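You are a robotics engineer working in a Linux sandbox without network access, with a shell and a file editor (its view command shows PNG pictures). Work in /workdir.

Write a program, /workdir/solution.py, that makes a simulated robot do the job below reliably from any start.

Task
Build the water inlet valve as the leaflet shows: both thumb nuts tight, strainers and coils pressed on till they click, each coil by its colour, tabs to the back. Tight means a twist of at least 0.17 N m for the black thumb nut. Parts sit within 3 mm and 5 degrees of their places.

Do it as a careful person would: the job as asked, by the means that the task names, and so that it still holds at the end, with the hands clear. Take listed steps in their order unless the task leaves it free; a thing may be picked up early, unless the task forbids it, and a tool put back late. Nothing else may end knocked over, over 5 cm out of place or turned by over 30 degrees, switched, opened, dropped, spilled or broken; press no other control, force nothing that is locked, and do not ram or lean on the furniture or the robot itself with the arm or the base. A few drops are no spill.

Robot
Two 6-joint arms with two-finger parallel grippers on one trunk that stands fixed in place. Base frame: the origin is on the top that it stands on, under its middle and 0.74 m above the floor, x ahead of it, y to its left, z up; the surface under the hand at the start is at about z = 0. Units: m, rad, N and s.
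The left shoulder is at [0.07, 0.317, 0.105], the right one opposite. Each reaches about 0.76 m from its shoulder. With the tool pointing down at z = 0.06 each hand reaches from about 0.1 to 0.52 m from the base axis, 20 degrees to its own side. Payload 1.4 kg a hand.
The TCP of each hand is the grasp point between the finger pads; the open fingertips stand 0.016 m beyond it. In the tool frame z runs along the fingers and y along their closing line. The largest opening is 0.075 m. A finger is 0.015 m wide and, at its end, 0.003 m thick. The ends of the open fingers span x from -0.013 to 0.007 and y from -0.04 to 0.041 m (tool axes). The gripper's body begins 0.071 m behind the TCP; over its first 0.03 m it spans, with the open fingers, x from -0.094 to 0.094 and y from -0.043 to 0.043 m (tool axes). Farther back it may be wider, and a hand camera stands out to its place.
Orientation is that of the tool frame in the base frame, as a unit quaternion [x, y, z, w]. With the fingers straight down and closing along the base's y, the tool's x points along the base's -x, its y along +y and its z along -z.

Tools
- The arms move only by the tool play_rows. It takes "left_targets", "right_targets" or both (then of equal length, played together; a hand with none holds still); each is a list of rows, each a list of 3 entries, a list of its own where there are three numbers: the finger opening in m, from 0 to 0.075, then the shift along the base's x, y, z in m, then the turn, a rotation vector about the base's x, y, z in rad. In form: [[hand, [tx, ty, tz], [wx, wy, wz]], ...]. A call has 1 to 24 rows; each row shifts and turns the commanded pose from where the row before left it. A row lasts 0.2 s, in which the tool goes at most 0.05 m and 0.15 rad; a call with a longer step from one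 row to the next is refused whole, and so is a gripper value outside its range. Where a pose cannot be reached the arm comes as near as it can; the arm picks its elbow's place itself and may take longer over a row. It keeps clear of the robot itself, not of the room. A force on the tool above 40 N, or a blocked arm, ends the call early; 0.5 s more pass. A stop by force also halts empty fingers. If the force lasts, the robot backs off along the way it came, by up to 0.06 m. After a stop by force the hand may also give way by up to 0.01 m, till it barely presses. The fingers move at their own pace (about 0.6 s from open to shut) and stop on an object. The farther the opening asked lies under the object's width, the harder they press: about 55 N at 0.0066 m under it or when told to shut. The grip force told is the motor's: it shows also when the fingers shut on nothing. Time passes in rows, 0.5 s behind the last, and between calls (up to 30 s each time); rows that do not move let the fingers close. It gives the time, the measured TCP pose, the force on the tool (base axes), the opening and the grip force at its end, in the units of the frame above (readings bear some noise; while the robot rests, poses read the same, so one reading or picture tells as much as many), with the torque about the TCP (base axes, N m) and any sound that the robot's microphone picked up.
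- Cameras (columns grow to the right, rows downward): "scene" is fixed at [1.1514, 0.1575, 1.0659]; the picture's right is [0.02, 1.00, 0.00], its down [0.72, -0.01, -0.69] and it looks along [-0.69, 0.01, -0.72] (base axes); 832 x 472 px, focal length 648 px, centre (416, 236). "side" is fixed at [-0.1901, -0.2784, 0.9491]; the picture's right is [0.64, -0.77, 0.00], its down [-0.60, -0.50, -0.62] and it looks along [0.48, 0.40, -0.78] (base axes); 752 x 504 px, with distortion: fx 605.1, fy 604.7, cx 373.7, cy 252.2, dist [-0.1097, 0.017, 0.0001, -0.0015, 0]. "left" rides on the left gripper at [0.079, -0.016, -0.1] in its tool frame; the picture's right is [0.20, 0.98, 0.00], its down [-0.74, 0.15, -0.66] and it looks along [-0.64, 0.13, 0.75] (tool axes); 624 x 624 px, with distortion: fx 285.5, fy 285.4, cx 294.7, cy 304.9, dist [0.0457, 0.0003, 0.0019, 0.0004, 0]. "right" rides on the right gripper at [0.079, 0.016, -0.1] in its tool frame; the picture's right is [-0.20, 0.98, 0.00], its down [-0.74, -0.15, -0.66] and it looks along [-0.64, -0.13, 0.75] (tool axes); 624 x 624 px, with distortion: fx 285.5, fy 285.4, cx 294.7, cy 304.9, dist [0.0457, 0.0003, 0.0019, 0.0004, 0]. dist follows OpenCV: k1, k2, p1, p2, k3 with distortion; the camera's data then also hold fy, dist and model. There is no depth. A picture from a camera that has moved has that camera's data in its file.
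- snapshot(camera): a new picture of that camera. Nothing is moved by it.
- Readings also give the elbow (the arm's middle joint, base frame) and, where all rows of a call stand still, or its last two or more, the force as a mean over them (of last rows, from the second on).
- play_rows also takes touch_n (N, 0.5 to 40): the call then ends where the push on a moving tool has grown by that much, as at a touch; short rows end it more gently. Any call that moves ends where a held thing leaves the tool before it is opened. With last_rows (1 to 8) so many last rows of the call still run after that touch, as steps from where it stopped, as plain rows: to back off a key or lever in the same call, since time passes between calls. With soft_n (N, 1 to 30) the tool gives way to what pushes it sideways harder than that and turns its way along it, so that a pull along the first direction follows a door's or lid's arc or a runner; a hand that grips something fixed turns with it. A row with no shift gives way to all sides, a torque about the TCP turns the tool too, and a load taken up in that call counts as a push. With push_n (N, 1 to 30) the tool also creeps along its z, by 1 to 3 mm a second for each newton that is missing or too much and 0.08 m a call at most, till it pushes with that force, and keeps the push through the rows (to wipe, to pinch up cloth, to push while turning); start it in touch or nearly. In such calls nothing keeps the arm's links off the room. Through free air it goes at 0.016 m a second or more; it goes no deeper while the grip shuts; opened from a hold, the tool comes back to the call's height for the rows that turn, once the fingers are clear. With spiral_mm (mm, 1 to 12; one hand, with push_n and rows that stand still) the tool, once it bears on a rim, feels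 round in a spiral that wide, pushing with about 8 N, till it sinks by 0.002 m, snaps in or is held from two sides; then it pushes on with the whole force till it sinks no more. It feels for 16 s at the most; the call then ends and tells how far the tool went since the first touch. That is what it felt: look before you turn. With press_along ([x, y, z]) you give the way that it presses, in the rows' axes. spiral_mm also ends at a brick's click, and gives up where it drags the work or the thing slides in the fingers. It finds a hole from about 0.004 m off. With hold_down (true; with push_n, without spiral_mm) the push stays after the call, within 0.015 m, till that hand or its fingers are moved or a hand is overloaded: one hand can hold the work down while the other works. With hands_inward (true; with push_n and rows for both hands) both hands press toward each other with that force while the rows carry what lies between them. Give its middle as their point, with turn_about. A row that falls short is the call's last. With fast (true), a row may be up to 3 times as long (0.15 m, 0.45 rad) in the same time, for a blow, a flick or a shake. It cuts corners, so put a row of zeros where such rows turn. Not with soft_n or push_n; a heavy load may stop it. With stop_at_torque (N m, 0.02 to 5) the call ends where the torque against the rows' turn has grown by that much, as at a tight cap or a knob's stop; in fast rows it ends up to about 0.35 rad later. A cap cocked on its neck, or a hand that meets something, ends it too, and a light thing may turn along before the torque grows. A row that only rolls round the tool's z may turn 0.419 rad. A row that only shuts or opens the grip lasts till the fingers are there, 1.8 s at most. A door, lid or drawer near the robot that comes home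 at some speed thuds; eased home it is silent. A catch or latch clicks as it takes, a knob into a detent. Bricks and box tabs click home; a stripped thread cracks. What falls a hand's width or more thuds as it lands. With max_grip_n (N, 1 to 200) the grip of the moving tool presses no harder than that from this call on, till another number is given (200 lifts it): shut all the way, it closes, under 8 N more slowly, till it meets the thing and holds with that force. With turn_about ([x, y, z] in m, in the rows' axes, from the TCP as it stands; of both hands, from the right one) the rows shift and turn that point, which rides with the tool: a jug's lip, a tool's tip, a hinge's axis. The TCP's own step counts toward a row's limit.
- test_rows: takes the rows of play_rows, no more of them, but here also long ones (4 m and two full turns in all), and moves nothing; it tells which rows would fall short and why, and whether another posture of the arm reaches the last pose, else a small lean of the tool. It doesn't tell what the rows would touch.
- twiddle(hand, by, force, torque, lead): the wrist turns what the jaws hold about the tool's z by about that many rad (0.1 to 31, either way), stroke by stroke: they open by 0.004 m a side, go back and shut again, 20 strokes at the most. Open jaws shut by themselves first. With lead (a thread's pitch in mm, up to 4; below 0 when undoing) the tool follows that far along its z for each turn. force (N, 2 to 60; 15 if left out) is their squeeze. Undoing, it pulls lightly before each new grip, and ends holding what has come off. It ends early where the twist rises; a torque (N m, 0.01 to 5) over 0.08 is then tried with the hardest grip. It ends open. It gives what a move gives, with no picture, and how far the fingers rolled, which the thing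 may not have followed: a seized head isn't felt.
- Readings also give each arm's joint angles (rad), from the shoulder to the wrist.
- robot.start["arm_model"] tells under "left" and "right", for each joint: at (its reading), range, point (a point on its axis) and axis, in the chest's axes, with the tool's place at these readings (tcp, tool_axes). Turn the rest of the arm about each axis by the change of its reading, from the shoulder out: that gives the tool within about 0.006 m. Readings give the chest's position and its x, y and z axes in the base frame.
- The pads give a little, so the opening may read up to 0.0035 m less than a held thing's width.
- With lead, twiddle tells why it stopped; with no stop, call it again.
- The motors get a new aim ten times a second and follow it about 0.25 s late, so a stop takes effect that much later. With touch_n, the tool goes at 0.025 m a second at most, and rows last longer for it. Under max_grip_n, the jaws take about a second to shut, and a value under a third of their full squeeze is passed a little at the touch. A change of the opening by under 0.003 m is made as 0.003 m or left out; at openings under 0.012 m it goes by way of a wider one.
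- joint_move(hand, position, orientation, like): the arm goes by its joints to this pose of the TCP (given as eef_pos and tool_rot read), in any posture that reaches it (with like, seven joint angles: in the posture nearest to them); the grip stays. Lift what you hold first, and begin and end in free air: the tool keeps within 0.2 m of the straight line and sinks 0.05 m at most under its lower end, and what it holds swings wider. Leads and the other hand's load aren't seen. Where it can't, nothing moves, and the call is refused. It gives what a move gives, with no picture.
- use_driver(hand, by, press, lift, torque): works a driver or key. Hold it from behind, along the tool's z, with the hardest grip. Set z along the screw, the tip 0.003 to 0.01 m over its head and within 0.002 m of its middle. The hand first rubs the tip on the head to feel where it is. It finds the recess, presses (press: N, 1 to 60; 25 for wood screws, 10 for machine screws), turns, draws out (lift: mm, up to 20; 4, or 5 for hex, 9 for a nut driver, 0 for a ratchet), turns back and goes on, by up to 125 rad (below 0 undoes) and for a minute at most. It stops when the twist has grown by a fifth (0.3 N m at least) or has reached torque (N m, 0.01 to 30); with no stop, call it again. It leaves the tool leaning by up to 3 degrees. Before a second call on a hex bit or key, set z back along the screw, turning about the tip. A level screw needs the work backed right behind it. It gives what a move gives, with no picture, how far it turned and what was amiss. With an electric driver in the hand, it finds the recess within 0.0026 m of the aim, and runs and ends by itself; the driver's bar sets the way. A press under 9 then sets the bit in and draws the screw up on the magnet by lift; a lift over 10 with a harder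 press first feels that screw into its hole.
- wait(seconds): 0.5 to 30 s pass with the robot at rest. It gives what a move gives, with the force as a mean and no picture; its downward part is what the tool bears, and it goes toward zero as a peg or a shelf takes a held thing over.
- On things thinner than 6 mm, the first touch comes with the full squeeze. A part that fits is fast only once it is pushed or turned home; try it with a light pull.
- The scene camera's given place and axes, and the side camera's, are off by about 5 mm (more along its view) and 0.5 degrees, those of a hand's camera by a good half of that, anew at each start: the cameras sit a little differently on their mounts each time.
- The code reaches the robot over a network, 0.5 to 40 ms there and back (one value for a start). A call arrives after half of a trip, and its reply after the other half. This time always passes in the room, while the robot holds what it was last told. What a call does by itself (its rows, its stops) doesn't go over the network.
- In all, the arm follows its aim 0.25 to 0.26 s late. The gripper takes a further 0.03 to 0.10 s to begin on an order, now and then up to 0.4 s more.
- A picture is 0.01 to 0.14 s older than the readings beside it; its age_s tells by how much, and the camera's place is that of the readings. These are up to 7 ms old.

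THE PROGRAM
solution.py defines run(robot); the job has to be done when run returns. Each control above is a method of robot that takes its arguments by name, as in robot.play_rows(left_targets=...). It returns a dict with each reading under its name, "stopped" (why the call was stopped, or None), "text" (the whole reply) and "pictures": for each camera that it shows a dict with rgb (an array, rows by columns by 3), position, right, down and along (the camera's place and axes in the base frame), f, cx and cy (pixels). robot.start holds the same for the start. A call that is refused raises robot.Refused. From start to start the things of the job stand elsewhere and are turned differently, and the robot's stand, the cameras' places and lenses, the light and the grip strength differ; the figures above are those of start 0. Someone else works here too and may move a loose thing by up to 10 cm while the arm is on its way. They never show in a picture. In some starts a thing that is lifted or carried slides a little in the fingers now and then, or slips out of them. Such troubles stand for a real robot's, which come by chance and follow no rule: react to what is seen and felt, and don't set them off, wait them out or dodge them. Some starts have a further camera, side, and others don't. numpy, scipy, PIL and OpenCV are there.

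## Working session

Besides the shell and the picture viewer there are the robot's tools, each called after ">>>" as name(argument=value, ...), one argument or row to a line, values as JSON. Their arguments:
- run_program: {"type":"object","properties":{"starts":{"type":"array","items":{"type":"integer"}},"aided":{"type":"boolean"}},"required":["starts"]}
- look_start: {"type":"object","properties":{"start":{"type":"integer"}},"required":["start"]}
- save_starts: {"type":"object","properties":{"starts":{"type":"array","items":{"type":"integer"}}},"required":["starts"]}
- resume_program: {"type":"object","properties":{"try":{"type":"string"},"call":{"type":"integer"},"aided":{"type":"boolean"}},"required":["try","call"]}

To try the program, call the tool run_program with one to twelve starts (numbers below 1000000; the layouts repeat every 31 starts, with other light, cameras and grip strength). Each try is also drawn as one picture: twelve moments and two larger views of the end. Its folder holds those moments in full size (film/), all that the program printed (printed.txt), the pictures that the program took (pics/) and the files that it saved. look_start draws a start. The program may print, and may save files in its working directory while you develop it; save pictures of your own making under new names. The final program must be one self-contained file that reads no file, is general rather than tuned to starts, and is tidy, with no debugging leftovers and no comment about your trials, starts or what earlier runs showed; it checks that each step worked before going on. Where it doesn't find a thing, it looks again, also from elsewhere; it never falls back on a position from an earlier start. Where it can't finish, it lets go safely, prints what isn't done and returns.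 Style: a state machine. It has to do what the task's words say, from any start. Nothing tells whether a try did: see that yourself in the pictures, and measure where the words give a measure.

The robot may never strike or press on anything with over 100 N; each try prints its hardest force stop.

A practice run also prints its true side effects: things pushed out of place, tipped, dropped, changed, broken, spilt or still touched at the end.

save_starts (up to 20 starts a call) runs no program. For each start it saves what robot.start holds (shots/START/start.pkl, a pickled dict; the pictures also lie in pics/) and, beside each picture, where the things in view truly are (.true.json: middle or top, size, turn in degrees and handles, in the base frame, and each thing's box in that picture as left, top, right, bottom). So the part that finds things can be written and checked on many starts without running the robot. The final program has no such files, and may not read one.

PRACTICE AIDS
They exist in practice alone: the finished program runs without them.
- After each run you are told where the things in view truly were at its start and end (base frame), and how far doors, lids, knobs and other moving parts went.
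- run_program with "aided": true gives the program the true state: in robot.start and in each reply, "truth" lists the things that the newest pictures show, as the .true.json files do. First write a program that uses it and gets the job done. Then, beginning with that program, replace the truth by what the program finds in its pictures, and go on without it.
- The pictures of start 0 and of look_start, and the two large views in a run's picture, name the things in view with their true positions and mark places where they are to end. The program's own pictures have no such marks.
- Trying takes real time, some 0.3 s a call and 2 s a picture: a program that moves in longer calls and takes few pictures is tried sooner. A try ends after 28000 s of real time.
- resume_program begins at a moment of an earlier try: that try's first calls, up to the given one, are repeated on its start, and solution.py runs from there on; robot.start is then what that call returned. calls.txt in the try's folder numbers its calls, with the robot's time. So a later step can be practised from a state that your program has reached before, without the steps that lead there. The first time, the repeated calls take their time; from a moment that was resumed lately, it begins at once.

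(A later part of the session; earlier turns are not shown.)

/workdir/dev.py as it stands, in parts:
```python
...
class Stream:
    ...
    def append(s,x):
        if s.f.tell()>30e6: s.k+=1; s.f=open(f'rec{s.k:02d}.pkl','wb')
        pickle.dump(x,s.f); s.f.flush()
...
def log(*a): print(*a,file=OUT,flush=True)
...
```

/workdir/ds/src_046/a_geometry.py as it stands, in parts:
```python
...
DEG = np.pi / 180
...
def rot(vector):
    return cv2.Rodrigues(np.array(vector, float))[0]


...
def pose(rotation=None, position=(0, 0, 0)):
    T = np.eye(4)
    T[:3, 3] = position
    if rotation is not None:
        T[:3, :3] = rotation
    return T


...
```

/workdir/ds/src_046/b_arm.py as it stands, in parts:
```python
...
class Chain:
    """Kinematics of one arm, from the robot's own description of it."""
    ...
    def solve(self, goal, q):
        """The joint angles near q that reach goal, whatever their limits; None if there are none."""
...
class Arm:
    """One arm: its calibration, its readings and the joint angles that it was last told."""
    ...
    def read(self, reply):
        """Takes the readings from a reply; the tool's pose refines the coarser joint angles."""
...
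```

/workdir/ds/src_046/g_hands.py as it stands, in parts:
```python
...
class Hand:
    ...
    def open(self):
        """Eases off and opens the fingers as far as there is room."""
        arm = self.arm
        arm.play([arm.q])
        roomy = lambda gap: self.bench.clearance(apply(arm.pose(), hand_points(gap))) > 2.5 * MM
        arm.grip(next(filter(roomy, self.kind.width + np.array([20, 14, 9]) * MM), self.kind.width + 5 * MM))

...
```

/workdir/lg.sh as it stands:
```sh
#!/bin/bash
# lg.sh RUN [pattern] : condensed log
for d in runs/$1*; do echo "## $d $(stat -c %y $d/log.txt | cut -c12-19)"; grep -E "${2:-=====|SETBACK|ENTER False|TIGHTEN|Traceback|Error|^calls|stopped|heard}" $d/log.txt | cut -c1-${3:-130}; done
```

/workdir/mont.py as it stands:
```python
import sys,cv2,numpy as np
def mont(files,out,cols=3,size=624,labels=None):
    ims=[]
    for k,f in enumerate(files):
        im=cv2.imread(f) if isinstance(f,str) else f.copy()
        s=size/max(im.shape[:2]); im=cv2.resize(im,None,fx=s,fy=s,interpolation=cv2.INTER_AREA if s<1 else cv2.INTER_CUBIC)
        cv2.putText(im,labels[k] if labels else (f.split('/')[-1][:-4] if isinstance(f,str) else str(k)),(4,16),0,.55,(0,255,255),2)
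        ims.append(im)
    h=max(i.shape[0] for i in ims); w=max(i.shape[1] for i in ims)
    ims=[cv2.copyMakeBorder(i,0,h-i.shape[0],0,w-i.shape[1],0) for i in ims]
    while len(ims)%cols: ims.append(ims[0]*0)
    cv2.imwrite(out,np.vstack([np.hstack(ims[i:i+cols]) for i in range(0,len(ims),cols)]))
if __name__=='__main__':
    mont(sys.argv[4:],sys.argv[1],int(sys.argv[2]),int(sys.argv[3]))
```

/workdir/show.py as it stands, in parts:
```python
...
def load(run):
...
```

```bash
cd /workdir; grep -n "===== clamp" runs/046_start424/log.txt | head -3 | cut -c1-60; ./lg.sh 046_start424 "=====|SETBACK|TAKEN|HELD|SLID|LOWER|ENTER|ALIGNED|INSEAT|truth|BEAR|settle False|fit.*valve|\[[0-9]+ t=" 170 | awk '/===== clamp/{f=1} f' | head -60; ./lg.sh 046_start424 "truth guide" 100
```

```text
162:===== clamp plate at +0 mm call 356 t 484.8 wall 644 rig
170:===== clamp plate at +0 mm call 382 t 522.9 wall 691 lef
218:===== clamp plate at +0 mm call 569 t 725.6 wall 1034 le
===== clamp plate at +0 mm call 356 t 484.8 wall 644 right part [358.95 -93.76  14.75] heading 0 lean 0 cost 0.12 place (array([150.,   6.]), 90)
 TAKEN gap 0.0378 held [ 0.18  0.03 13.46] tilt 0.0
 HELD 76 [ 0.36 -0.39 13.32] by [ 0.18 -0.41 -0.14] [-0.41 -0.17  0.  ]
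 LOWER short 7.2 F [1.1 3.  5.9]
===== clamp plate at +0 mm call 382 t 522.9 wall 691 left part [149.67   5.49   5.72] heading 180 lean 0 cost 0.03 place None
   settle False calls=10 from [ 0.82  0.12 -3.27] [-0.09 -0.16 -0.04] to [-0.5   0.19 -1.01] [-0.34  0.11 -0.08]
 TAKEN gap 0.0378 held [ 0.04 -0.02 17.11] tilt 0.4
 HELD 80 [ 0.18  0.19 17.34] by [0.15 0.21 0.23] [ 0.49 -0.76  0.04]
   fit#81 valve q=0.88 n=213 at [297.67 216.57   0.4 ] tilt 0.7 moved [-1.43  0.02  0.4 ] [ 0.55  0.45 -0.32]
   fit#81 valve q=0.88 n=213 at [297.66 216.59   0.44] tilt 0.7 moved [-0.01  0.02  0.04] [ 0.04  0.01 -0.  ]
   fit#82 valve q=0.90 n=195 at [298.82 216.59  -0.  ] tilt 0.5 moved [ 1.16  0.01 -0.  ] [0.47 0.27 0.13]
   fit#82 valve q=0.90 n=195 at [298.81 216.61   0.02] tilt 0.6 moved [-0.01  0.01  0.02] [0.02 0.01 0.  ]
   fit#83 valve q=0.90 n=204 at [298.85 216.22   0.08] tilt 0.6 moved [ 0.04 -0.39  0.08] [ 0.52  0.27 -0.13]
   fit#83 valve q=0.90 n=204 at [298.85 216.23   0.09] tilt 0.6 moved [0.   0.01 0.01] [ 0.02 -0.   -0.  ]
   fit#84 valve q=0.90 n=193 at [299.14 216.78  -0.08] tilt 0.6 moved [ 0.29  0.56 -0.08] [0.6  0.18 0.03]
   fit#84 valve q=0.90 n=193 at [299.12 216.81  -0.04] tilt 0.7 moved [-0.01  0.02  0.04] [ 0.04  0.02 -0.  ]
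 ALIGNED [ 0.35 -0.31  2.77] [-0.05 -0.1  -0.11] call 427
 ENTER False [ 6.18 -0.12  4.74] F [ 0.3 -0.5 -1.2]
   fit#85 valve q=0.89 n=195 at [298.5  217.04   0.15] tilt 0.7 moved [-0.62  0.23  0.15] [0.69 0.27 0.09]
   fit#85 valve q=0.91 n=195 at [298.49 217.05   0.18] tilt 0.8 moved [-0.01  0.02  0.03] [0.03 0.01 0.  ]
   settle False calls=16 from [-5.76  1.77 -2.01] [0.49 1.63 0.13] to [-1.6   0.4   0.27] [-0.05  0.31  0.01]
   fit#86 valve q=0.90 n=196 at [298.21 216.76  -0.16] tilt 0.7 moved [-0.28 -0.29 -0.16] [ 0.58  0.38 -0.01]
   fit#86 valve q=0.90 n=196 at [298.2  216.78  -0.13] tilt 0.7 moved [-0.01  0.01  0.02] [0.02 0.01 0.  ]
   settle False calls=16 from [-2.44  0.51  0.31] [-0.13  0.54  0.  ] to [-2.11  0.44 -0.06] [-0.13  0.52  0.02]
   fit#87 valve q=0.91 n=191 at [298.43 216.75   0.13] tilt 0.7 moved [ 0.23 -0.03  0.13] [0.64 0.31 0.01]
   fit#87 valve q=0.91 n=191 at [298.42 216.79   0.19] tilt 0.8 moved [-0.01  0.04  0.05] [0.07 0.   0.  ]
   settle False calls=16 from [-3.34  0.6   0.61] [0.04 0.73 0.03] to [-1.47  0.28  0.35] [-0.02  0.32  0.03]
   fit#88 valve q=0.90 n=194 at [298.36 216.59  -0.04] tilt 0.6 moved [-0.06 -0.19 -0.04] [ 0.54  0.31 -0.04]
   fit#88 valve q=0.90 n=194 at [298.35 216.61   0.  ] tilt 0.7 moved [-0.01  0.02  0.04] [ 0.03  0.01 -0.  ]
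   settle False calls=16 from [-2.41  0.55  0.32] [-0.1   0.52 -0.02] to [-1.02  0.21  0.03] [-0.18  0.21 -0.02]
   fit#89 valve q=0.90 n=193 at [298.34 216.6    0.16] tilt 0.6 moved [-0.01 -0.    0.16] [0.56 0.32 0.01]
   fit#89 valve q=0.91 n=193 at [298.33 216.63   0.19] tilt 0.7 moved [-0.    0.03  0.03] [ 0.04  0.01 -0.  ]
   settle False calls=16 from [-1.84  0.38  0.29] [-0.1   0.4  -0.01] to [-1.62  0.33  0.07] [-0.11  0.36 -0.01]
   fit#90 valve q=0.89 n=192 at [298.6  216.53   0.21] tilt 0.6 moved [ 0.27 -0.1   0.21] [ 0.52  0.28 -0.01]
   fit#90 valve q=0.89 n=192 at [298.59 216.54   0.24] tilt 0.6 moved [-0.01  0.01  0.03] [0.03 0.01 0.  ]
   fit#91 valve q=0.89 n=202 at [298.15 216.67   0.14] tilt 0.7 moved [-0.44  0.13  0.14] [0.64 0.37 0.01]
   fit#91 valve q=0.90 n=202 at [298.14 216.69   0.18] tilt 0.8 moved [-0.01  0.02  0.03] [0.04 0.01 0.  ]
 ALIGNED [0.43 0.22 2.47] [0.14 0.   0.01] call 528
 ENTER True [ 1.55  0.26 -3.41] F [-1.7  0.6  1.6]
 SLID 92 [-0.6   0.1  18.26] by [-0.78 -0.1   0.91] [ -0.35 -15.34   0.2 ]
SETBACK in align: the clamp plate has swung in the fingers [call 531 pic 92] 
 HELD 93 [-0.71  0.19 18.8 ] by [-0.11  0.09  0.55] [ 0.09  0.72 -0.08]
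SETBACK in align: the clamp plate has swung in the fingers [call 536 pic 94] 
 HELD 95 [-0.65  0.14 18.55] by [ 0.06 -0.05 -0.25] [ 0.28 -0.28  0.1 ]
   settle False calls=14 from [0.26 5.92 2.84] [ 1.41 -0.21 -0.47] to [-0.04  3.53  1.87] [ 0.79 -0.08 -0.38]
 LOWER short 2.4 F [-0.5 -1.5  2.1]
===== clamp plate at +0 mm call 569 t 725.6 wall 1034 left part [149.96   2.36   0.92] heading 180 lean 0 cost 0.02 place None
   settle False calls=10 from [ 0.94 -1.83 -3.47] [-0.23  0.05 -0.  ] to [ 0.53 -0.28 -1.02] [-0.07  0.09 -0.  ]
 TAKEN gap 0.0374 held [-0.34 -0.02 17.12] tilt 0.1
 HELD 99 [-0.41  0.23 17.28] by [-0.07  0.25  0.16] [ 0.49 -0.46  0.17]
   fit#100 valve q=0.89 n=210 at [298.6  216.29   0.03] tilt 0.6 moved [ 0.46 -0.4   0.03] [ 0.5   0.29 -0.05]
   fit#100 valve q=0.89 n=210 at [298.59 216.3    0.04] tilt 0.6 moved [-0.    0.    0.01] [ 0.01  0.01 -0.01]
   settle False calls=16 from [-1.08 -0.78 -5.24] [0.08 0.44 0.3 ] to [ 2.15 -0.05 -2.98] [ 0.27 -0.58 -0.01]
   fit#101 valve q=0.91 n=192 at [299.66 216.47  -0.24] tilt 0.6 moved [ 1.06  0.17 -0.24] [ 0.61  0.12 -0.02]
   fit#101 valve q=0.91 n=192 at [299.66 216.47  -0.22] tilt 0.6 moved [0.   0.01 0.01] [ 0.02 -0.    0.  ]
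   settle False calls=16 from [ 3.01 -0.1  -3.32] [ 0.39 -0.76 -0.03] to [ 4.33 -0.65 -2.93] [ 0.33 -0.69 -0.03]
   fit#102 valve q=0.91 n=201 at [299.89 216.4   -0.41] tilt 0.6 moved [ 0.23 -0.08 -0.41] [0.61 0.13 0.02]
   fit#102 valve q=0.91 n=201 at [299.9  216.42  -0.4 ] tilt 0.7 moved [0.01 0.02 0.01] [ 0.03 -0.01 -0.  ]
   settle False calls=16 from [ 4.45 -0.72 -3.13] [ 0.34 -0.7  -0.02] to [ 4.69 -0.97 -2.81] [ 0.09 -1.46 -0.03]
   fit#103 valve q=0.87 n=206 at [299.77 216.03  -0.35] tilt 0.5 moved [-0.12 -0.39 -0.35] [0.49 0.01 0.05]
## runs/046_start424 03:48:35
   truth guide tube [-46.31  14.44  60.  ] yaw 167 tilt 0
   truth guide tube [-1.26 14.09 60.  ] yaw 151 tilt 0
   truth guide tube [44.78 13.68 60.  ] yaw 151 tilt 0
```

```bash
cd /workdir; python show.py 046_start424 84,85,88,91,92,93,100,103 0.8 60,0,560,460 x; cat src/b_arm.py
```

```text
# -------------------------------------------------------------------------------------- arms

class Chain:
    """Kinematics of one arm, from the robot's own description of it."""

    JOINTS = [0, 1, 3, 4, 5, 6]
    MASSES = (1.5, 1.0, 0.5, 1.0)  # upper arm, forearm, wrist, gripper

    def __init__(self, start, side):
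        model = start["arm_model"][side]
        chest = UP * start["chest position"][2]
        self.rest = np.array(model["at"])[self.JOINTS]
        self.low, self.high = np.array(model["range"])[self.JOINTS].T
        self.points = np.array(model["point"])[self.JOINTS] + chest
        self.axes = np.array(model["axis"])[self.JOINTS]
        self.axes /= np.linalg.norm(self.axes, axis=1)[:, None]
        tool_axes = Rotation.from_matrix(np.transpose(model["tool_axes"])).as_matrix()
        self.tool = pose(tool_axes, model["tcp"] + chest)

    def frames(self, q):
        """The tool's pose, the joints' axes and a point on each of them."""
        R, t, axes, points = np.eye(3), np.zeros(3), [], []
        for axis, point, angle in zip(self.axes, self.points, q - self.rest):
            axes.append(R @ axis)
            points.append(R @ point + t)
            R = R @ rot(axis * angle)
            t = points[-1] - R @ point
        return pose(R, t) @ self.tool, np.array(axes), np.array(points)

    def pose(self, q):
        return self.frames(q)[0]

    def jacobian(self, q):
        T, axes, points = self.frames(q)
        return T, np.vstack([np.cross(axes, T[:3, 3] - points).T, axes.T])

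    def gravity(self, q):
        """The torque of the arm's own weight about each joint."""
        T, axes, p = self.frames(q)
        centres = np.array([p[1] + p[2], p[2] + p[3], 2 * p[4], p[5] + T[:3, 3]]) / 2
        carried = np.array([1, 2, 3, 5]) >= np.arange(6)[:, None]
        levers = ((centres - p[:, None]) * (carried * self.MASSES)[..., None]).sum(1)
        return (axes * np.cross(levers, -9.81 * UP)).sum(1)

    def solve(self, goal, q):
        """The joint angles near q that reach goal, whatever their limits; None if there are none."""
        weight = np.array([1, 1, 1, 0.2, 0.2, 0.2])
        for _ in range(30):
            T, J = self.jacobian(q)
            error, J = weight * difference(goal, T), weight[:, None] * J
            if np.linalg.norm(error) < 2e-5:
                return q
            change = np.linalg.solve(J.T @ J + 1e-5 * np.eye(6), J.T @ error)
            q = q + change * min(1.0, 0.5 / np.abs(change).max())
        return None

    def margin(self, q):
        return min((q - self.low).min(), (self.high - q).min())


class Arm:
    """One arm: its calibration, its readings and the joint angles that it was last told."""

    STIFFNESS = np.array([80.0, 80.0, 80.0, 10.0, 10.0, 10.0])   # N m per rad
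    FRICTION = np.array([0.4, 0.95, 0.95, 0.7, 0.75, 0.6]) * DEG  # how far a joint trails its aim
    PLAY = np.array([0.2, 0.0, 0.0, 0.0, 0.08, 0.08]) * DEG       # gear play, to either side
    FLEX = np.array([0.0, 0.07, 0.07, 0.22, 0.1, 0.0]) * DEG      # unread bending per N m

    def __init__(self, robot, side):
        self.robot, self.side = robot, side
        self.chain = Chain(robot.start, side)
        self.offset = np.zeros(6)
        self.stand = np.eye(4)
        self.mount = self.fingers_mount = np.eye(4)
        self.kick = 1.25 * np.tile(self.FRICTION, (2, 1))
        self.link, self.clicks = None, 0
        self.read(robot.start)
        self.aim = self.q
        self.opening = min(self.gap, 0.075)

    # Readings and calibration.

    def read(self, reply):
        """Takes the readings from a reply; the tool's pose refines the coarser joint angles."""
        value = lambda name: np.array(reply[f"{self.side}_{name}"], float)
        self.gap, self.force, self.torque = float(value("finger_gap")), value("wrist_force"), value("ft_torque")
        self.clicks += any(line.startswith("heard") and ("snap" in line or "click" in line)
                           for line in reply.get("text", "").splitlines())
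        self.read_pose = pose(Rotation.from_quat(value("tool_rot")).as_matrix(), value("eef_pos"))
        q = value("joint angles")[Chain.JOINTS]
        T, J = self.chain.jacobian(q)
        weight = np.array([10, 10, 10, 1, 1, 1])
        self.q = q + np.linalg.lstsq(np.vstack([weight[:, None] * J, np.eye(6)]),
                                     np.r_[weight * difference(self.read_pose, T), np.zeros(6)],
                                     rcond=None)[0]
        link = self.q if self.link is None else self.link
        self.link = np.clip(link, self.q - self.PLAY, self.q + self.PLAY)

    def bend(self, q):
        return self.offset + self.FLEX * self.chain.gravity(q)

    def pose(self, q=None):
        """Where the tool truly is, now or at the readings q."""
        q = self.link if q is None else q
        return self.stand @ self.chain.pose(q + self.bend(q))

    @property
    def base(self):
        return apply(self.stand, self.chain.points[0]) * [1, 1, 0]

    def azimuth(self, point):
        return np.arctan2(point[1] - self.base[1], point[0] - self.base[0])

    def outward(self, point):
        return rot(UP * self.azimuth(point))[:, 0]

    def joints_for(self, goal, near=None):
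        """The readings at which the tool truly has this pose, or None."""
        if near is None:
            azimuth = self.azimuth(goal[:3, 3])
            first, last = np.sign(self.chain.axes[[0, 5], 2])
            near = np.array([first * azimuth, 0.44, 1.27, 1.3, 1.57, last * wrap(heading_of(goal) - azimuth)])
        q = self.chain.solve(inv(self.stand) @ goal, near)
        return None if q is None else q - self.bend(q)

    def reaching(self, goal, near=None):
        """Like joints_for, but the tool leans outward as far as the wrist's limit demands."""
        axis = np.cross(self.outward(goal[:3, 3]), UP)
        for _ in range(16):
            near = self.joints_for(goal, near)
            excess = 0.15 if near is None else near[3] - self.chain.high[3] + 0.07
            if excess < 0.01:
                return near
            if near is not None:
                wrist = self.chain.frames(near)[1][3]
                axis = wrist * np.sign(wrist @ axis)
            goal = pose(rot(axis * 0.7 * excess) @ goal[:3, :3], goal[:3, 3])
        raise Setback("a pose is out of the arm's reach")

    # Paths: lists of joint angles, one for each row.

    def leg(self, a, b, floor=None, pace=1.0):
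        """From a to b with a soft start and stop: straight, or round the base and above floor."""
        start, end = self.pose(a), self.pose(b)
        middle = self.pose((a + b) / 2)
        halves = np.array([difference(middle, start), difference(end, middle)])
        length, turn = (np.linalg.norm(halves[:, k:k + 3], axis=1).sum() for k in (0, 3))
        if length < 0.5 * MM and turn < 0.2 * DEG:
            return [b]
        count = int(np.ceil(max(length / 0.04, turn / 0.125) / pace)) + 2
        speed = np.minimum(np.minimum(np.arange(count), np.arange(count)[::-1]) * 0.35 + 0.3, 1)
        path = []
        for share in np.cumsum(speed)[:-1] / speed.sum():
            q = a + (b - a) * share
            T = self.pose(q)
            if floor is None:
                T[:3, 3] = start[:3, 3] + (end[:3, 3] - start[:3, 3]) * share
            else:
                T[2, 3] = max(T[2, 3], floor)
            path.append(self.reaching(T, q))
        return path + [b]

    def above(self, q, height):
        """The posture over q at that height, or farther out if q is close to the base."""
        T = self.pose(q)
        outward = self.outward(T[:3, 3]) * 2 * max(0.0, 0.15 - apart(T[:3, 3], self.base))
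        return self.reaching(shifted(T, outward + UP * max(0.0, height - T[2, 3])), q)

    def route(self, a, b, height):
        """From a up to height, across, and down to b."""
        over_a, over_b = self.above(a, height), self.above(b, height)
        return self.leg(a, over_a) + self.leg(over_a, over_b, height) + self.leg(over_b, b)

    def rows(self, path, opening):
        """The rows that lead along a path; steps too long for one row are split."""
        rows, last = [], self.chain.pose(self.aim)
        for q in path:
            T = self.chain.pose(q)
            step, last = difference(T, last), T
            count = int(max(np.linalg.norm(step[:3]) / 0.049, np.linalg.norm(step[3:]) / 0.148)) + 1
            rows += [[opening, (step[:3] / count).tolist(), (step[3:] / count).tolist()]] * count
        return rows

    def allows(self, path, opening):
        """Whether the robot would follow the path without meeting its limits or itself."""
        sparse = path[::-(len(path) // 24 + 1)][::-1]
        poses = [self.chain.pose(q) for q in [self.aim] + sparse]
        steps = [difference(b, a) for a, b in zip(poses, poses[1:])]
        rows = [[opening, step[:3].tolist(), step[3:].tolist()] for step in steps]
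        return "fall short" not in self.robot.test_rows(**{self.side + "_targets": rows})["text"]

    # Motion.

    def play(self, path, **options):
        """Plays a path and tells whether all of it was played."""
        rows = self.rows(path, self.opening)
        for first in range(0, len(rows), 24):
            reply = self.robot.play_rows(**{self.side + "_targets": rows[first:first + 24]}, **options)
            self.read(reply)
            if reply["stopped"] or "out of reach" in reply["text"]:
                self.aim = self.q
                return False
        self.aim = path[-1]
        return True

    def anchor(self):
        """Makes the arm's aim known again by telling it to go where it is; needs free air."""
        q, T = self.q, self.chain.pose(self.q)
        try:
            self.read(self.robot.joint_move(hand=self.side, position=T[:3, 3].tolist(),
                                            orientation=Rotation.from_matrix(T[:3, :3]).as_quat().tolist(),
                                            like=np.insert(q, 2, 0.0).tolist()))
            self.aim = q
        except self.robot.Refused:
            pass

    def follow(self, path, still=0):
        """Plays a path with each joint's aim ahead of it by its friction, and ends at rest."""
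        led, lead, last = [], np.zeros(6), self.q
        for q in path:
            lead = np.clip(lead + 8 * (q - last), -self.FRICTION, self.FRICTION)
            led.append(np.clip(q + 0.85 * lead, self.chain.low + 0.005, self.chain.high - 0.005))
            last = q
        return self.play(led + [led[-1]] + [path[-1]] * (1 + still))

    def line(self, goal, pace=0.5, still=0):
        return self.follow(self.leg(self.q, self.reaching(goal, self.q), pace=pace), still)

    def rise(self, height, pace=0.5):
        return self.line(shifted(self.pose(), UP * height), pace, still=2)

    def nudge(self, change):
        """Moves joints by fractions of a degree, with a short kick over their friction."""
        way, joints = (change > 0).astype(int), np.arange(6)
        start = self.q
        kicked = start + np.sign(change) * self.kick[way, joints] + 1.1 * change
        if not self.play([kicked, kicked, start + change]):
            return False
        missing = np.abs(change) - np.sign(change) * (self.q - start)
        learnt = self.kick[way, joints] + np.where(change, np.clip(0.6 * missing, -0.2 * DEG, 0.2 * DEG), 0)
        self.kick[way, joints] = np.clip(learnt, 0.4 * self.FRICTION, 2.5 * self.FRICTION)
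        return True

    def settle(self, goal, across=0.8 * MM, upward=0.8 * MM, turn=1.0 * DEG, yaw=None, tries=14):
        """Brings the tool to goal within the tolerances; the wrist takes up the last errors."""
        yaw = yaw or turn
        for _ in range(tries):
            error = difference(goal, self.pose())
            J = self.chain.jacobian(self.link + self.offset)[1]
            size = error / [across, across, upward, turn, turn, yaw]
            if max(np.hypot(*size[:2]), abs(size[2]), np.hypot(*size[3:5]), abs(size[5])) < 1:
                return True
            full = np.linalg.solve(J, error)
            moving = np.abs(full) > 0.4 * turn
            moving[1] |= abs(size[2]) > 0.8 or moving[2]
            moving[3:5] = True
            moving[5] |= abs(size[5]) > 0.8 or moving[0]
            weight = 1 / np.array([across, across, upward, 2 * turn, 2 * turn, yaw])
            change = np.zeros(6)
            change[moving] = np.linalg.lstsq(weight[:, None] * J[:, moving], weight * error, rcond=None)[0]
            change[np.linalg.norm(weight[:, None] * J * change, axis=0) < 0.45] = 0
            change += np.where(change, np.sign(change) * self.PLAY + self.link - self.q, 0)
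            if not change.any() or not self.nudge(change):
                break
        return False

    def bearing(self, q, force):
        """The aim at which the tool, held at the readings q, presses down with force beyond its friction."""
        lever = self.chain.jacobian(q + self.offset)[1][2]
        return q - lever * force / self.STIFFNESS - 0.85 * self.FRICTION * np.sign(lever) * [0, 1, 1, 0, 0, 0]

    def grip(self, opening, **options):
        self.opening = float(np.clip(opening, 0.0, 0.075))
        return self.play([self.aim], **options)
```

View /workdir/v/s.png

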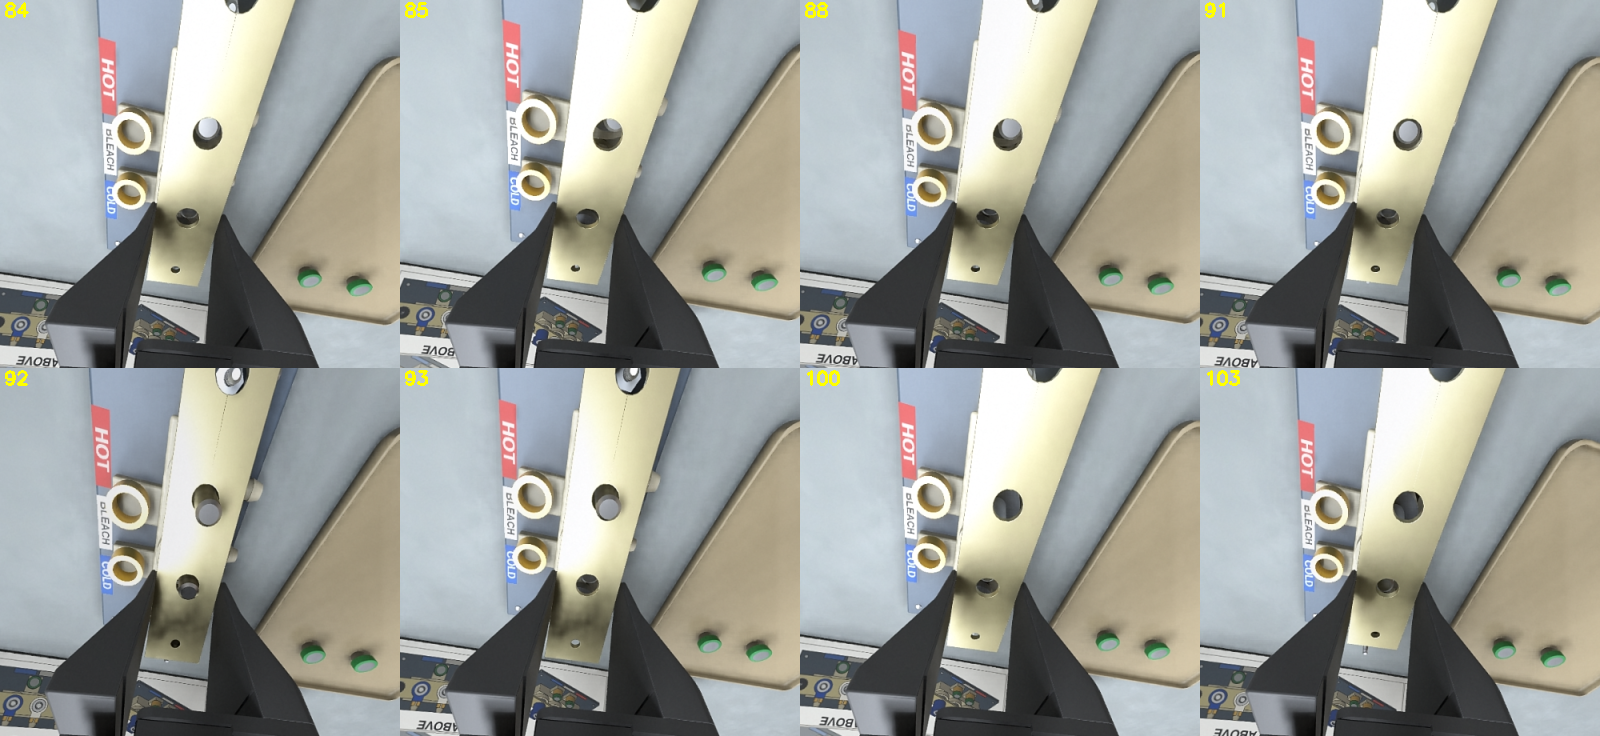

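```bash
cd /workdir; cat > t117.py <<'E'
import sys,glob
from show import load
exec(''.join(open(f).read() for f in sorted(glob.glob('src/*.py'))))
np.set_printoptions(precision=2,suppress=True,linewidth=200)
REC,_,_=load(sys.argv[1]); side=sys.argv[2]; a,b=int(sys.argv[3]),int(sys.argv[4])
class R: start=REC[0][2]
arm=Arm(R,side); aim=arm.q; q0=None
for n,(name,k,r) in enumerate(REC):
    if name=='joint_move' and k['hand']==side: aim=np.array(k['like'])[Chain.JOINTS]; arm.read(r); aims=[aim]
    elif name=='play_rows' and side+'_targets' in k:
        T=arm.chain.pose(aim); aims=[]
        for o,t,w in k[side+'_targets']:
            T=pose(rot(w)@T[:3,:3],T[:3,3]+t); aim=arm.chain.solve(T,aim); aims.append(aim)
        arm.read(r)
        if r['stopped']: aim=arm.q
    else:
        if a<=n<=b: print(n,name)
        continue
    if a<=n<=b:
        if q0 is None: q0=arm.q; print('q0',q0,'high',arm.chain.high)
        print(n,name[:5],len(aims),'first',((aims[0]-q0)/DEG)[1:4],'aim',((aim-q0)/DEG)[1:4],'q',((arm.q-q0)/DEG)[1:4],'F',arm.force)
E
python t117.py 046_start424 left 420 446; python t117.py 046_start424 left 524 531
```

```text
420 snapshot
q0 [0.24 0.09 1.82 1.24 1.57 0.4 ] high [3.02 2.06 3.05 1.54 3.11 2.06]
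421 play_ 3 first [-0.02  0.   -0.  ] aim [-0.02  0.   -0.  ] q [0. 0. 0.] F [ 0.  -0.5 -0.3]
422 play_ 3 first [-0.    0.   -0.88] aim [-0.    0.   -0.04] q [-0.01  0.01 -0.18] F [1.1 0.4 0.8]
423 play_ 3 first [-0.01  0.02  1.31] aim [-0.01  0.02 -0.05] q [ 0.01 -0.01 -0.01] F [ 0.5 -0.7  0.1]
424 play_ 3 first [ 0.01 -0.01 -0.01] aim [ 0.01 -0.01 -0.01] q [-0.01  0.01 -0.07] F [1.2 0.1 0.5]
425 play_ 3 first [-0.    0.01 -0.07] aim [-0.01  0.01 -0.07] q [-0.    0.   -0.07] F [0.2 0.7 0.1]
426 play_ 1 first [-0.01  0.01 -0.07] aim [-0.01  0.01 -0.07] q [-0.    0.   -0.07] F [ 0.1  0.1 -0.1]
427 snapshot
428 play_ 6 first [ 0.95  0.   -0.07] aim [ 2.88  0.   -0.07] q [ 0.96  0.06 -0.  ] F [-4.7  1.1  2.7]
429 play_ 3 first [ 3.26  0.01 -0.07] aim [ 3.64  0.01 -0.07] q [ 1.63 -0.49  0.45] F [-5.4  1.1  4.7]
430 play_ 2 first [-1.2   0.01 -0.07] aim [-1.2   0.01 -0.07] q [-0.27 -0.48 -0.38] F [ 5.9 -2.5 -0.2]
431 joint 1 first [-0.27 -0.48 -0.38] aim [-0.27 -0.48 -0.38] q [-0.25 -0.44 -0.89] F [ 0.3 -0.5 -1.2]
432 snapshot
433 play_ 3 first [2.1  0.85 1.57] aim [ 0.04 -0.05  0.14] q [ 1.09 -0.34  0.11] F [ 3.8  0.  -0.6]
434 play_ 3 first [-1.14  1.06  0.11] aim [ 0.04 -0.01  0.11] q [ 0.19  0.42 -0.37] F [-1.   1.  -2.4]
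435 play_ 3 first [-1.13 -1.25  1.5 ] aim [ 0.05 -0.02  0.11] q [ 0.19  0.4  -0.36] F [ 0.   0.  -2.5]
436 play_ 3 first [-1.21 -1.45  1.7 ] aim [ 0.05 -0.02  0.11] q [ 0.21  0.25 -0.4 ] F [-0.2 -0.3 -1. ]
437 play_ 3 first [-1.63  0.25  1.59] aim [-0.24  0.25 -0.18] q [-0.12  0.26 -0.72] F [ 1.  -0.5 -1. ]
438 play_ 3 first [-1.69  0.26  1.61] aim [-0.26  0.26 -0.2 ] q [-0.11  0.27 -0.76] F [-0.2  0.8 -1.3]
439 play_ 3 first [-1.8   0.27  1.59] aim [-0.28  0.27 -0.21] q [-0.14  0.29 -0.98] F [ 2.1 -0.6  0. ]
440 play_ 3 first [ 1.9  -1.62  1.98] aim [ 0.05 -0.04  0.12] q [ 0.75 -0.22 -0.1 ] F [ 2.   0.  -0.7]
441 play_ 3 first [-1.37 -0.22  2.13] aim [ 0.27 -0.22  0.34] q [ 0.02 -0.22 -0.32] F [ 0.2  0.3 -0.1]
442 play_ 3 first [ 0.02 -0.22  2.14] aim [ 0.02 -0.22  0.33] q [ 0.02 -0.2  -0.16] F [-0.4 -0.5 -0.9]
443 play_ 3 first [ 0.02 -0.2   2.1 ] aim [ 0.02 -0.2   0.31] q [ 0.01 -0.21 -0.12] F [ 1.2 -1.3  0.1]
444 play_ 3 first [ 0.01 -0.21  2.11] aim [ 0.01 -0.21  0.31] q [ 0.03 -0.24  0.01] F [ 0.5 -0.4 -1.2]
445 play_ 3 first [ 1.95 -0.24  2.14] aim [ 0.29 -0.24  0.36] q [ 1.07 -0.18  0.1 ] F [ 3.  -1.1  0.2]
446 play_ 3 first [-1.29 -0.18  2.07] aim [ 0.23 -0.18  0.3 ] q [-0.33 -0.14 -0.08] F [-0.6 -0.9 -0.1]
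q0 [0.24 0.09 1.82 1.24 1.57 0.4 ] high [3.02 2.06 3.05 1.54 3.11 2.06]
524 play_ 3 first [ 0.01 -0.01  1.97] aim [ 0.01 -0.01  0.2 ] q [0. 0. 0.] F [ 1.4  0.9 -1.8]
525 play_ 3 first [ 0.   -0.    1.95] aim [ 0.   -0.    0.18] q [-0.01  0.01  0.09] F [-1.   0.  -1.8]
526 play_ 3 first [-0.01  0.01  1.93] aim [-0.01  0.01  0.17] q [0.02 0.02 0.2 ] F [-2.2  0.  -1.6]
527 play_ 1 first [-0.01  0.01  0.17] aim [-0.01  0.01  0.17] q [0.03 0.01 0.19] F [-1.2  0.3 -3.2]
528 snapshot
529 play_ 6 first [0.98 0.01 0.19] aim [2.84 0.01 0.19] q [ 1.33  0.09 -0.25] F [-1.7  0.6  1.6]
530 play_ 8 first [ 0.35  1.38 -1.31] aim [ 0.3   3.11 -3.21] q [ 0.04  2.8  -3.01] F [ 0.7 -0.9  0.9]
531 snapshot
```

```bash
cd /workdir; cat t111.py | head -30; python t111.py 2>&1 | tail -20; cat src/c_vision.py
```

```text
import glob,re,sys,numpy as np
rows=[]
for f in sorted(glob.glob('runs/0[23][0-9]_*/log.txt')+glob.glob('runs/0[45][0-9]_*/log.txt')):
    if int(f[5:8])<27: continue
    cur=None;ent=None;low=None
    for l in open(f,errors='ignore'):
        if l.startswith('====='): cur=l.split(' at ')[0][6:]; ent=low=None
        m=re.match(r' ENTER (\w+) \[(.*?)\]',l)
        if m:
            ent=(m[1],float(m[2].split()[2])); low=None
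            if cur==sys.argv[1] and m[1]=='False': rows.append((f[5:17],ent[1],None,'F'))
        m=re.match(r' LOWER short (\S+)',l)
        if m and ent: low=float(m[1])
        m=re.match(r' INSEAT \d+ (.*)',l)
        if m and ent and cur==sys.argv[1]:
            z=re.findall(r'[-\d.]+',m[1]); rows.append((f[5:17],ent[1],low,float(z[2]) if z else None)); ent=None
ok=[r for r in rows if r[3]!='F']
print(len(ok),'entered;',len(rows)-len(ok),'not')
print('depth not entered',np.sort([r[1] for r in rows if r[3]=='F']).round(1))
print('depth entered',np.percentile([r[1] for r in ok],[0,5,25,50,75,95,100]))
print('short',np.percentile([r[2] for r in ok if r[2] is not None],[0,5,25,50,75,95,100]))
for r in sorted(ok,key=lambda r:-(r[2] or 0))[:14]: print(r)
print('high');
for r in ok:
    if r[3] is None or r[3]>2.5: print(r)
Traceback (most recent call last):
  File "/workdir/t111.py", line 11, in <module>
    if cur==sys.argv[1] and m[1]=='False': rows.append((f[5:17],ent[1],None,'F'))
            ~~~~~~~~^^^
IndexError: list index out of range


# ------------------------------------------------------------------------ pictures and outlines

class View:
    """A picture, its lens, where the camera stood and which pixels the gripper hides."""

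    def __init__(self, picture):
        self.rgb = np.asarray(picture["rgb"])
        self.focal = np.array([picture["f"], picture.get("fy", picture["f"])])
        self.centre = np.array([picture["cx"], picture["cy"]]) - 0.5
        self.dist = np.array(picture.get("dist", np.zeros(5)), float)
        axes = np.transpose([picture["right"], picture["down"], picture["along"]])
        self.camera = pose(Rotation.from_matrix(axes).as_matrix(), picture["position"])
        self.hidden = np.zeros(self.rgb.shape[:2], np.uint8)

    @property
    def tint(self):
        """The picture's colour cast, as it shows on the grey gripper at its foot."""
        rows, columns = self.hidden.shape
        grey = self.rgb[-rows // 5:-rows // 25, columns // 3:-columns // 3].mean((0, 1)) + 1
        return grey / grey.mean()

    def project(self, points):
        p = apply(inv(self.camera), points)
        x, y = (np.clip(p[..., k] / np.maximum(p[..., 2], 1e-3), -1.8, 1.8) for k in (0, 1))
        k1, k2, p1, p2, k3 = self.dist
        r = x * x + y * y
        gain = 1 + r * (k1 + r * (k2 + r * k3))
        return np.stack([x * gain + 2 * p1 * x * y + p2 * (r + 2 * x * x),
                         y * gain + p1 * (r + 2 * y * y) + 2 * p2 * x * y], -1) * self.focal + self.centre

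    def ray(self, pixel):
        """The direction in which a pixel looks."""
        lens = np.array([[self.focal[0], 0, self.centre[0]], [0, self.focal[1], self.centre[1]], [0, 0, 1]])
        flat = np.r_[cv2.undistortPoints(np.array(pixel, float).reshape(1, 1, 2), lens, self.dist).ravel(), 1]
        return self.camera[:3, :3] @ flat / np.linalg.norm(flat)

    def at_height(self, pixel, height):
        """The point at that height which a pixel shows."""
        ray = self.ray(pixel)
        return self.camera[:3, 3] + ray * (height - self.camera[2, 3]) / min(ray[2], -1e-3)

    def sees(self, pixels):
        rows, columns = self.hidden.shape
        x, y = np.rint(pixels[..., 0]).astype(int), np.rint(pixels[..., 1]).astype(int)
        inside = (x >= 3) & (x < columns - 3) & (y >= 3) & (y < rows - 3)
        return inside & (self.hidden[np.clip(y, 0, rows - 1), np.clip(x, 0, columns - 1)] == 0)

    def sample(self, pixels):
        pixels = pixels.astype(np.float32)
        return cv2.remap(smoothed(self), pixels[..., 0], pixels[..., 1], cv2.INTER_CUBIC,
                         borderMode=cv2.BORDER_REPLICATE)

    def hide(self, hulls, T):
        """Marks the pixels behind convex bodies, given by their corners in the frame T."""
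        for corners in hulls:
            outline = cv2.convexHull(np.rint(self.project(apply(T, corners))).astype(np.int32))
            cv2.fillConvexPoly(self.hidden, outline, 1)
            cv2.polylines(self.hidden, [outline], True, 1, 5)


@lru_cache(maxsize=2)
def smoothed(view):
    return cv2.GaussianBlur(view.rgb.astype(np.float32), (0, 0), 0.7)


class Shape:
    """A thing's sharp edges, and the upright cylinders and boxes that it consists of."""

    def __init__(self):
        self.points, self.tangents = np.zeros((0, 3)), np.zeros((0, 3))
        self.cylinders, self.boxes, self.walls = [], [], []

    def edge(self, points, tangents):
        self.points = np.vstack([self.points, points * MM])
        self.tangents = np.vstack([self.tangents, tangents])

    def circle(self, x, y, z, radius):
        count = int(10 + 1.8 * radius)
        angle = (np.arange(count) + 0.5) * 2 * np.pi / count
        cos, sin = np.cos(angle), np.sin(angle)
        self.edge(np.c_[x + radius * cos, y + radius * sin, z + 0 * cos], np.c_[-sin, cos, 0 * cos])

    def line(self, a, b, count):
        step = np.subtract(b, a).astype(float)
        self.edge(a + np.outer(np.arange(1, count + 1) / (count + 1), step),
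                  np.tile(step / np.linalg.norm(step), (count, 1)))

    def rectangle(self, x0, x1, y0, y1, z, spacing=7):
        corners = [(x0, y0, z), (x1, y0, z), (x1, y1, z), (x0, y1, z), (x0, y0, z)]
        for a, b in zip(corners, corners[1:]):
            self.line(a, b, int(apart(a, b) / spacing) + 1)

    def cylinder(self, x, y, z0, z1, radius, bore=0.0, wall=0):
        """A solid; wall is the number of points on each of its two upright outlines."""
        self.cylinders.append(np.array([x, y, z0, z1, radius, bore]) * MM)
        if wall:
            self.walls.append((self.cylinders[-1], wall))

    def box(self, x0, x1, y0, y1, z0, z1):
        self.boxes.append(np.array([[x0, y0, z0], [x1, y1, z1]]) * MM)

    def joined(self, other, position, edges=True):
        """This shape with another that stands, unturned, at position; without edges it is only in the way."""
        shape, shift = copy(self), np.r_[position, position[2], 0, 0]
        shape.cylinders = self.cylinders + [cylinder + shift for cylinder in other.cylinders]
        shape.boxes = self.boxes + [box + position for box in other.boxes]
        if edges:
            shape.points = np.vstack([self.points, other.points + position])
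            shape.tangents = np.vstack([self.tangents, other.tangents])
            shape.walls = self.walls + [(cylinder + shift, count) for cylinder, count in other.walls]
        return shape

    def squashed(self, direction, share):
        """The same shape with its edges drawn in along a direction."""
        shape = copy(self)
        shape.points = self.points - share * np.outer(self.points @ direction, direction)
        return shape

    def hulls(self):
        """The corners of each solid."""
        angle = np.arange(16) * np.pi / 8
        hulls = [np.vstack([np.c_[x + r * np.cos(angle), y + r * np.sin(angle), z + 0 * angle] for z in (z0, z1)])
                 for x, y, z0, z1, r, _ in self.cylinders]
        return hulls + [np.array(np.meshgrid(*box.T)).reshape(3, -1).T for box in self.boxes]

    def distance(self, points):
        """From each point to the nearest solid; negative inside."""
        excesses = [np.maximum(low - points, points - high) for low, high in self.boxes]
        for x, y, z0, z1, radius, bore in self.cylinders:
            r = np.hypot(points[:, 0] - x, points[:, 1] - y)
            excesses.append(np.c_[np.maximum(r - radius, bore - r if bore else -1),
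                                  np.maximum(z0 - points[:, 2], points[:, 2] - z1)])
        return np.min([np.linalg.norm(np.maximum(e, 0), axis=1) + np.minimum(e.max(1), 0) for e in excesses], 0)

    def hides(self, points, eye, skin=0.2 * MM):
        """Which points a solid hides from the eye."""
        way = eye - points
        way[np.abs(way) < 1e-9] = 1e-9
        level = (way[:, :2] ** 2).sum(1)
        hidden = np.zeros(len(points), bool)
        for x, y, z0, z1, radius, bore in self.cylinders:
            ends = (np.array([[z0 + skin], [z1 - skin]]) - points[:, 2]) / way[:, 2]
            enter, leave = np.maximum(ends.min(0), 0), np.minimum(ends.max(0), 1)
            off = points[:, :2] - [x, y]
            nearest = np.clip(-(off * way[:, :2]).sum(1) / level, enter, leave)
            r = np.linalg.norm(off + np.array([nearest, enter, leave])[..., None] * way[:, :2], axis=2)
            hidden |= (leave > enter) & (r[0] < radius - skin) & (r[1:].max(0) > bore + skin)
        for low, high in self.boxes:
            ends = np.array([low + skin - points, high - skin - points]) / way
            hidden |= np.maximum(ends.min(0).max(1), 0) < np.minimum(ends.max(0).min(1), 1)
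        return hidden

    def outline(self, view, T):
        """The edge points that the view shows: in the shape's frame, as pixels, and their normals."""
        eye = apply(inv(T), view.camera[:3, 3])
        points, tangents = [self.points], [self.tangents]
        for (x, y, z0, z1, radius, _), count in self.walls:
            toward = np.arctan2(eye[1] - y, eye[0] - x)
            spread = np.arccos(min(1.0, radius / apart(eye, (x, y))))
            z = np.linspace(z0, z1, count + 2)[1:-1]
            for angle in (toward - spread, toward + spread):
                points.append(np.c_[x + radius * np.cos(angle) + 0 * z, y + radius * np.sin(angle) + 0 * z, z])
                tangents.append(np.tile(UP, (count, 1)))
        points, tangents = np.vstack(points), np.vstack(tangents)
        pixels = view.project(apply(T, points))
        along = view.project(apply(T, points + 1e-4 * tangents)) - pixels
        along /= np.linalg.norm(along, axis=1)[:, None] + 1e-12
        shown = view.sees(pixels) & ~self.hides(points, eye)
        return points[shown], pixels[shown], np.c_[-along[:, 1], along[:, 0]][shown]


@dataclass
class Tipped:
    """A shape that has fallen over; lie is its pose in an upright frame on the table."""
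    shape: Shape
    lie: np.ndarray

    def hulls(self):
        return [apply(self.lie, corners) for corners in self.shape.hulls()]

    def distance(self, points):
        return self.shape.distance(apply(inv(self.lie), points))

    def hides(self, points, eye):
        return self.shape.hides(apply(inv(self.lie), points), apply(inv(self.lie), eye))

    def outline(self, view, T):
        """Thinned out where circles are seen edge on, lest any straight edge should match them."""
        points, pixels, normals = self.shape.outline(view, T @ self.lie)
        kept = np.unique(np.rint(pixels / 3) @ [1, 1000], return_index=True)[1]
        return apply(self.lie, points[kept]), pixels[kept], normals[kept]


@dataclass
class Screened:
    """A shape with another in the way of the view; beside is that one's pose, counted from this one's foot."""
    shape: Shape
    screen: Shape
    beside: np.ndarray

    def outline(self, view, T):
        points, pixels, normals = self.shape.outline(view, T)
        frame = inv(shifted(self.beside, T[:3, 3]))
        shown = ~self.screen.hides(apply(frame @ T, points), apply(frame, view.camera[:3, 3]))
        return points[shown], pixels[shown], normals[shown]


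def edge_profiles(view, pixels, normals, reach):
    """Offsets along the normals, in half pixels, with the step of colour at each of them."""
    offsets = np.arange(-reach - 1, reach + 1.01, 0.5)
    grid = pixels[:, None] + offsets[:, None] * normals[:, None]
    along = np.c_[normals[:, 1], -normals[:, 0]][:, None]
    colours = (view.sample(grid) + view.sample(grid + along) + view.sample(grid - along)) / 3
    return offsets[1:-1], colours[:, 2:] - colours[:, :-2]


def nearest_edges(view, pixels, normals, width):
    """How far along its normal each pixel's edge lies, and how distinct that edge is (0 to 1)."""
    offsets, steps = edge_profiles(view, pixels, normals, int(2.5 * width + 1))
    slope = np.linalg.norm(steps, axis=2) / np.sqrt(3)
    inner = slope[:, 1:-1]
    peaks = (inner >= slope[:, :-2]) & (inner > slope[:, 2:])
    merit = np.where(peaks, inner / (inner + 6) * np.exp(-0.5 * (offsets[1:-1] / width) ** 2), 0)
    index, best = np.arange(len(slope)), merit.argmax(1)
    a, b, c = (slope[index, best + k] for k in range(3))
    offset = offsets[best + 1] + 0.5 * np.clip(0.5 * (a - c) / np.minimum(a - 2 * b + c, -1e-6), -0.5, 0.5)
    return offset, np.where(merit[index, best] > 0, b * b / (b * b + 25), 0)


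@dataclass
class Fit:
    pose: np.ndarray
    quality: float  # the share of the outline that lies on edges
    count: int      # outline points in view


def best_of(fits):
    return max(fits, key=lambda found: found.quality)


def fit(view, shape, guess, spread, pivot=(0, 0, 0), widths=(3, 2, 1.5, 1, 1), start=None):
    """Moves a shape onto the picture's edges.

    spread holds the doubts about guess: three turns about pivot and three shifts, in its own axes.
    """
    place = lambda x: stepped(guess @ pose(None, pivot), x) @ pose(None, np.negative(pivot))
    x = np.zeros(6) if start is None else start
    prior = np.asarray(spread, float) ** -2
    for width in widths:
        points, pixels, normals = shape.outline(view, place(x))
        if len(points) < 12:
            return Fit(guess, 0.0, len(points))
        offset, weight = nearest_edges(view, pixels, normals, width)
        J = np.stack([((view.project(apply(place(x + 1e-5 * e), points)) - pixels) * normals).sum(1) / 1e-5
                      for e in np.eye(6)], 1)
        change = np.zeros(6)
        for _ in range(4):
            w = 3 * weight / (1 + ((offset - J @ change) / (0.4 * width)) ** 2)
            change = np.linalg.solve(J.T @ (J * w[:, None]) + np.diag(prior), J.T @ (w * offset) - prior * x)
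        x = x + change
    return Fit(place(x), float((weight * (np.abs(offset - J @ change) < 0.8)).mean()), len(points))


def matches(view, shape, T):
    """How many points of the outline lie on edges; where two circles coincide, they count once."""
    found = fit(view, Tipped(shape, np.eye(4)), T, [1e-5] * 6, widths=(1,))
    return found.count * found.quality


def edge_maps(image, blur):
    """Eight pictures that tell how clear an edge across each of eight directions is."""
    gx, gy = cv2.Sobel(image, -1, 1, 0) / 8, cv2.Sobel(image, -1, 0, 1) / 8
    mean = np.full((1, 3), 1 / 3, np.float32)
    xx, xy, yy = (cv2.transform(product, mean) for product in (gx * gx, gx * gy, gy * gy))
    scale = (np.sqrt(xx + yy) + 4) ** 2
    maps = []
    for angle in np.arange(8, dtype=np.float32) * np.float32(np.pi / 8):
        cos, sin = np.cos(angle), np.sin(angle)
        share = np.maximum(cos * cos * xx + 2 * cos * sin * xy + sin * sin * yy, 0) / scale
        maps.append(cv2.GaussianBlur(share * np.sqrt(share), (0, 0), blur))
    return maps


def direction_bins(normals):
    return np.rint(np.arctan2(normals[:, 1], normals[:, 0]) * 8 / np.pi).astype(int) % 8


@lru_cache(maxsize=1)
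def padded_edge_maps(view):
    return [np.pad(edges * (view.hidden == 0), 80) for edges in edge_maps(smoothed(view), 1.5)]


def best_shift(view, pixels, normals, reach):
    """The shift of an outline, up to reach pixels, that lays it best on edges, and its score."""
    maps, total = padded_edge_maps(view), np.zeros((2 * reach + 1, 2 * reach + 1), np.float32)
    for (x, y), k in zip(np.rint(pixels).astype(int) + 80 - reach, direction_bins(normals)):
        total += maps[k][y:y + 2 * reach + 1, x:x + 2 * reach + 1]
    y, x = np.unravel_index(total.argmax(), total.shape)
    return np.array([x, y]) - reach, total.max() / (len(pixels) + 10)


def snap(view, shape, guesses, reach):
    """The guess, shifted level, whose outline lies best on edges."""
    best, best_score = guesses[0], 0.0
    for guess in guesses:
        points, pixels, normals = shape.outline(view, guess)
        if len(points) < 12:
            continue
        shift, score = best_shift(view, pixels, normals, reach)
        if score > best_score:
            middle = apply(guess, points.mean(0))
            moved = view.at_height(view.project(middle) + shift, middle[2]) - middle
            best, best_score = shifted(guess, moved), score
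    return best
```

```bash
cd /workdir; cat > t118.py <<'E'
import glob,re,sys,numpy as np
rows=[]
for f in sorted(glob.glob('runs/0[2345][0-9]_*/log.txt')):
    if int(f[5:8])<27: continue
    cur=None;n=0;al=None; last=None
    for l in open(f,errors='ignore'):
        if l.startswith('====='): cur=l.split(' at ')[0][6:]; n=0; last=None
        if cur!='clamp plate': continue
        m=re.match(r' ALIGNED \[(.*?)\] \[(.*?)\]',l)
        if m: al=np.array((m[1]+' '+m[2]).split(),float)
        m=re.match(r' ENTER (\w+) \[(.*?)\]',l)
        if m:
            last=[f[5:17],n,m[1],al,np.array(m[2].split(),float),'']; rows.append(last); n+=m[1]=='True'
        if l.startswith(' SLID') and last: last[5]+=l.strip()[-24:]
        if l.startswith('SETBACK'): n=0
for k in(0,1):
    R=[r for r in rows if r[1]==k]; print('mouth',k,len(R),'fails',sum(r[2]=='False' for r in R))
    print(' depth ok',np.percentile([r[4][2] for r in R if r[2]=='True'],[0,5,25,50,75,95,100]))
    for r in R:
        if (r[2]=='False' or r[5] or r[4][2]>-4) and not r[0].endswith('424'): print('  ',*r)
E
python t118.py
```

```text
mouth 0 101 fails 16
 depth ok [-8.52  -7.792 -7.26  -6.8   -6.28  -5.7   -3.41 ]
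   028_start29/ 0 False [ 0.55 -0.18  2.06 -0.16 -0.24 -0.07] [ 2.11 -0.16 -0.41] 
mouth 1 83 fails 0
 depth ok [-8.71  -8.209 -7.325 -6.85  -6.31  -5.663 -5.33 ]
```

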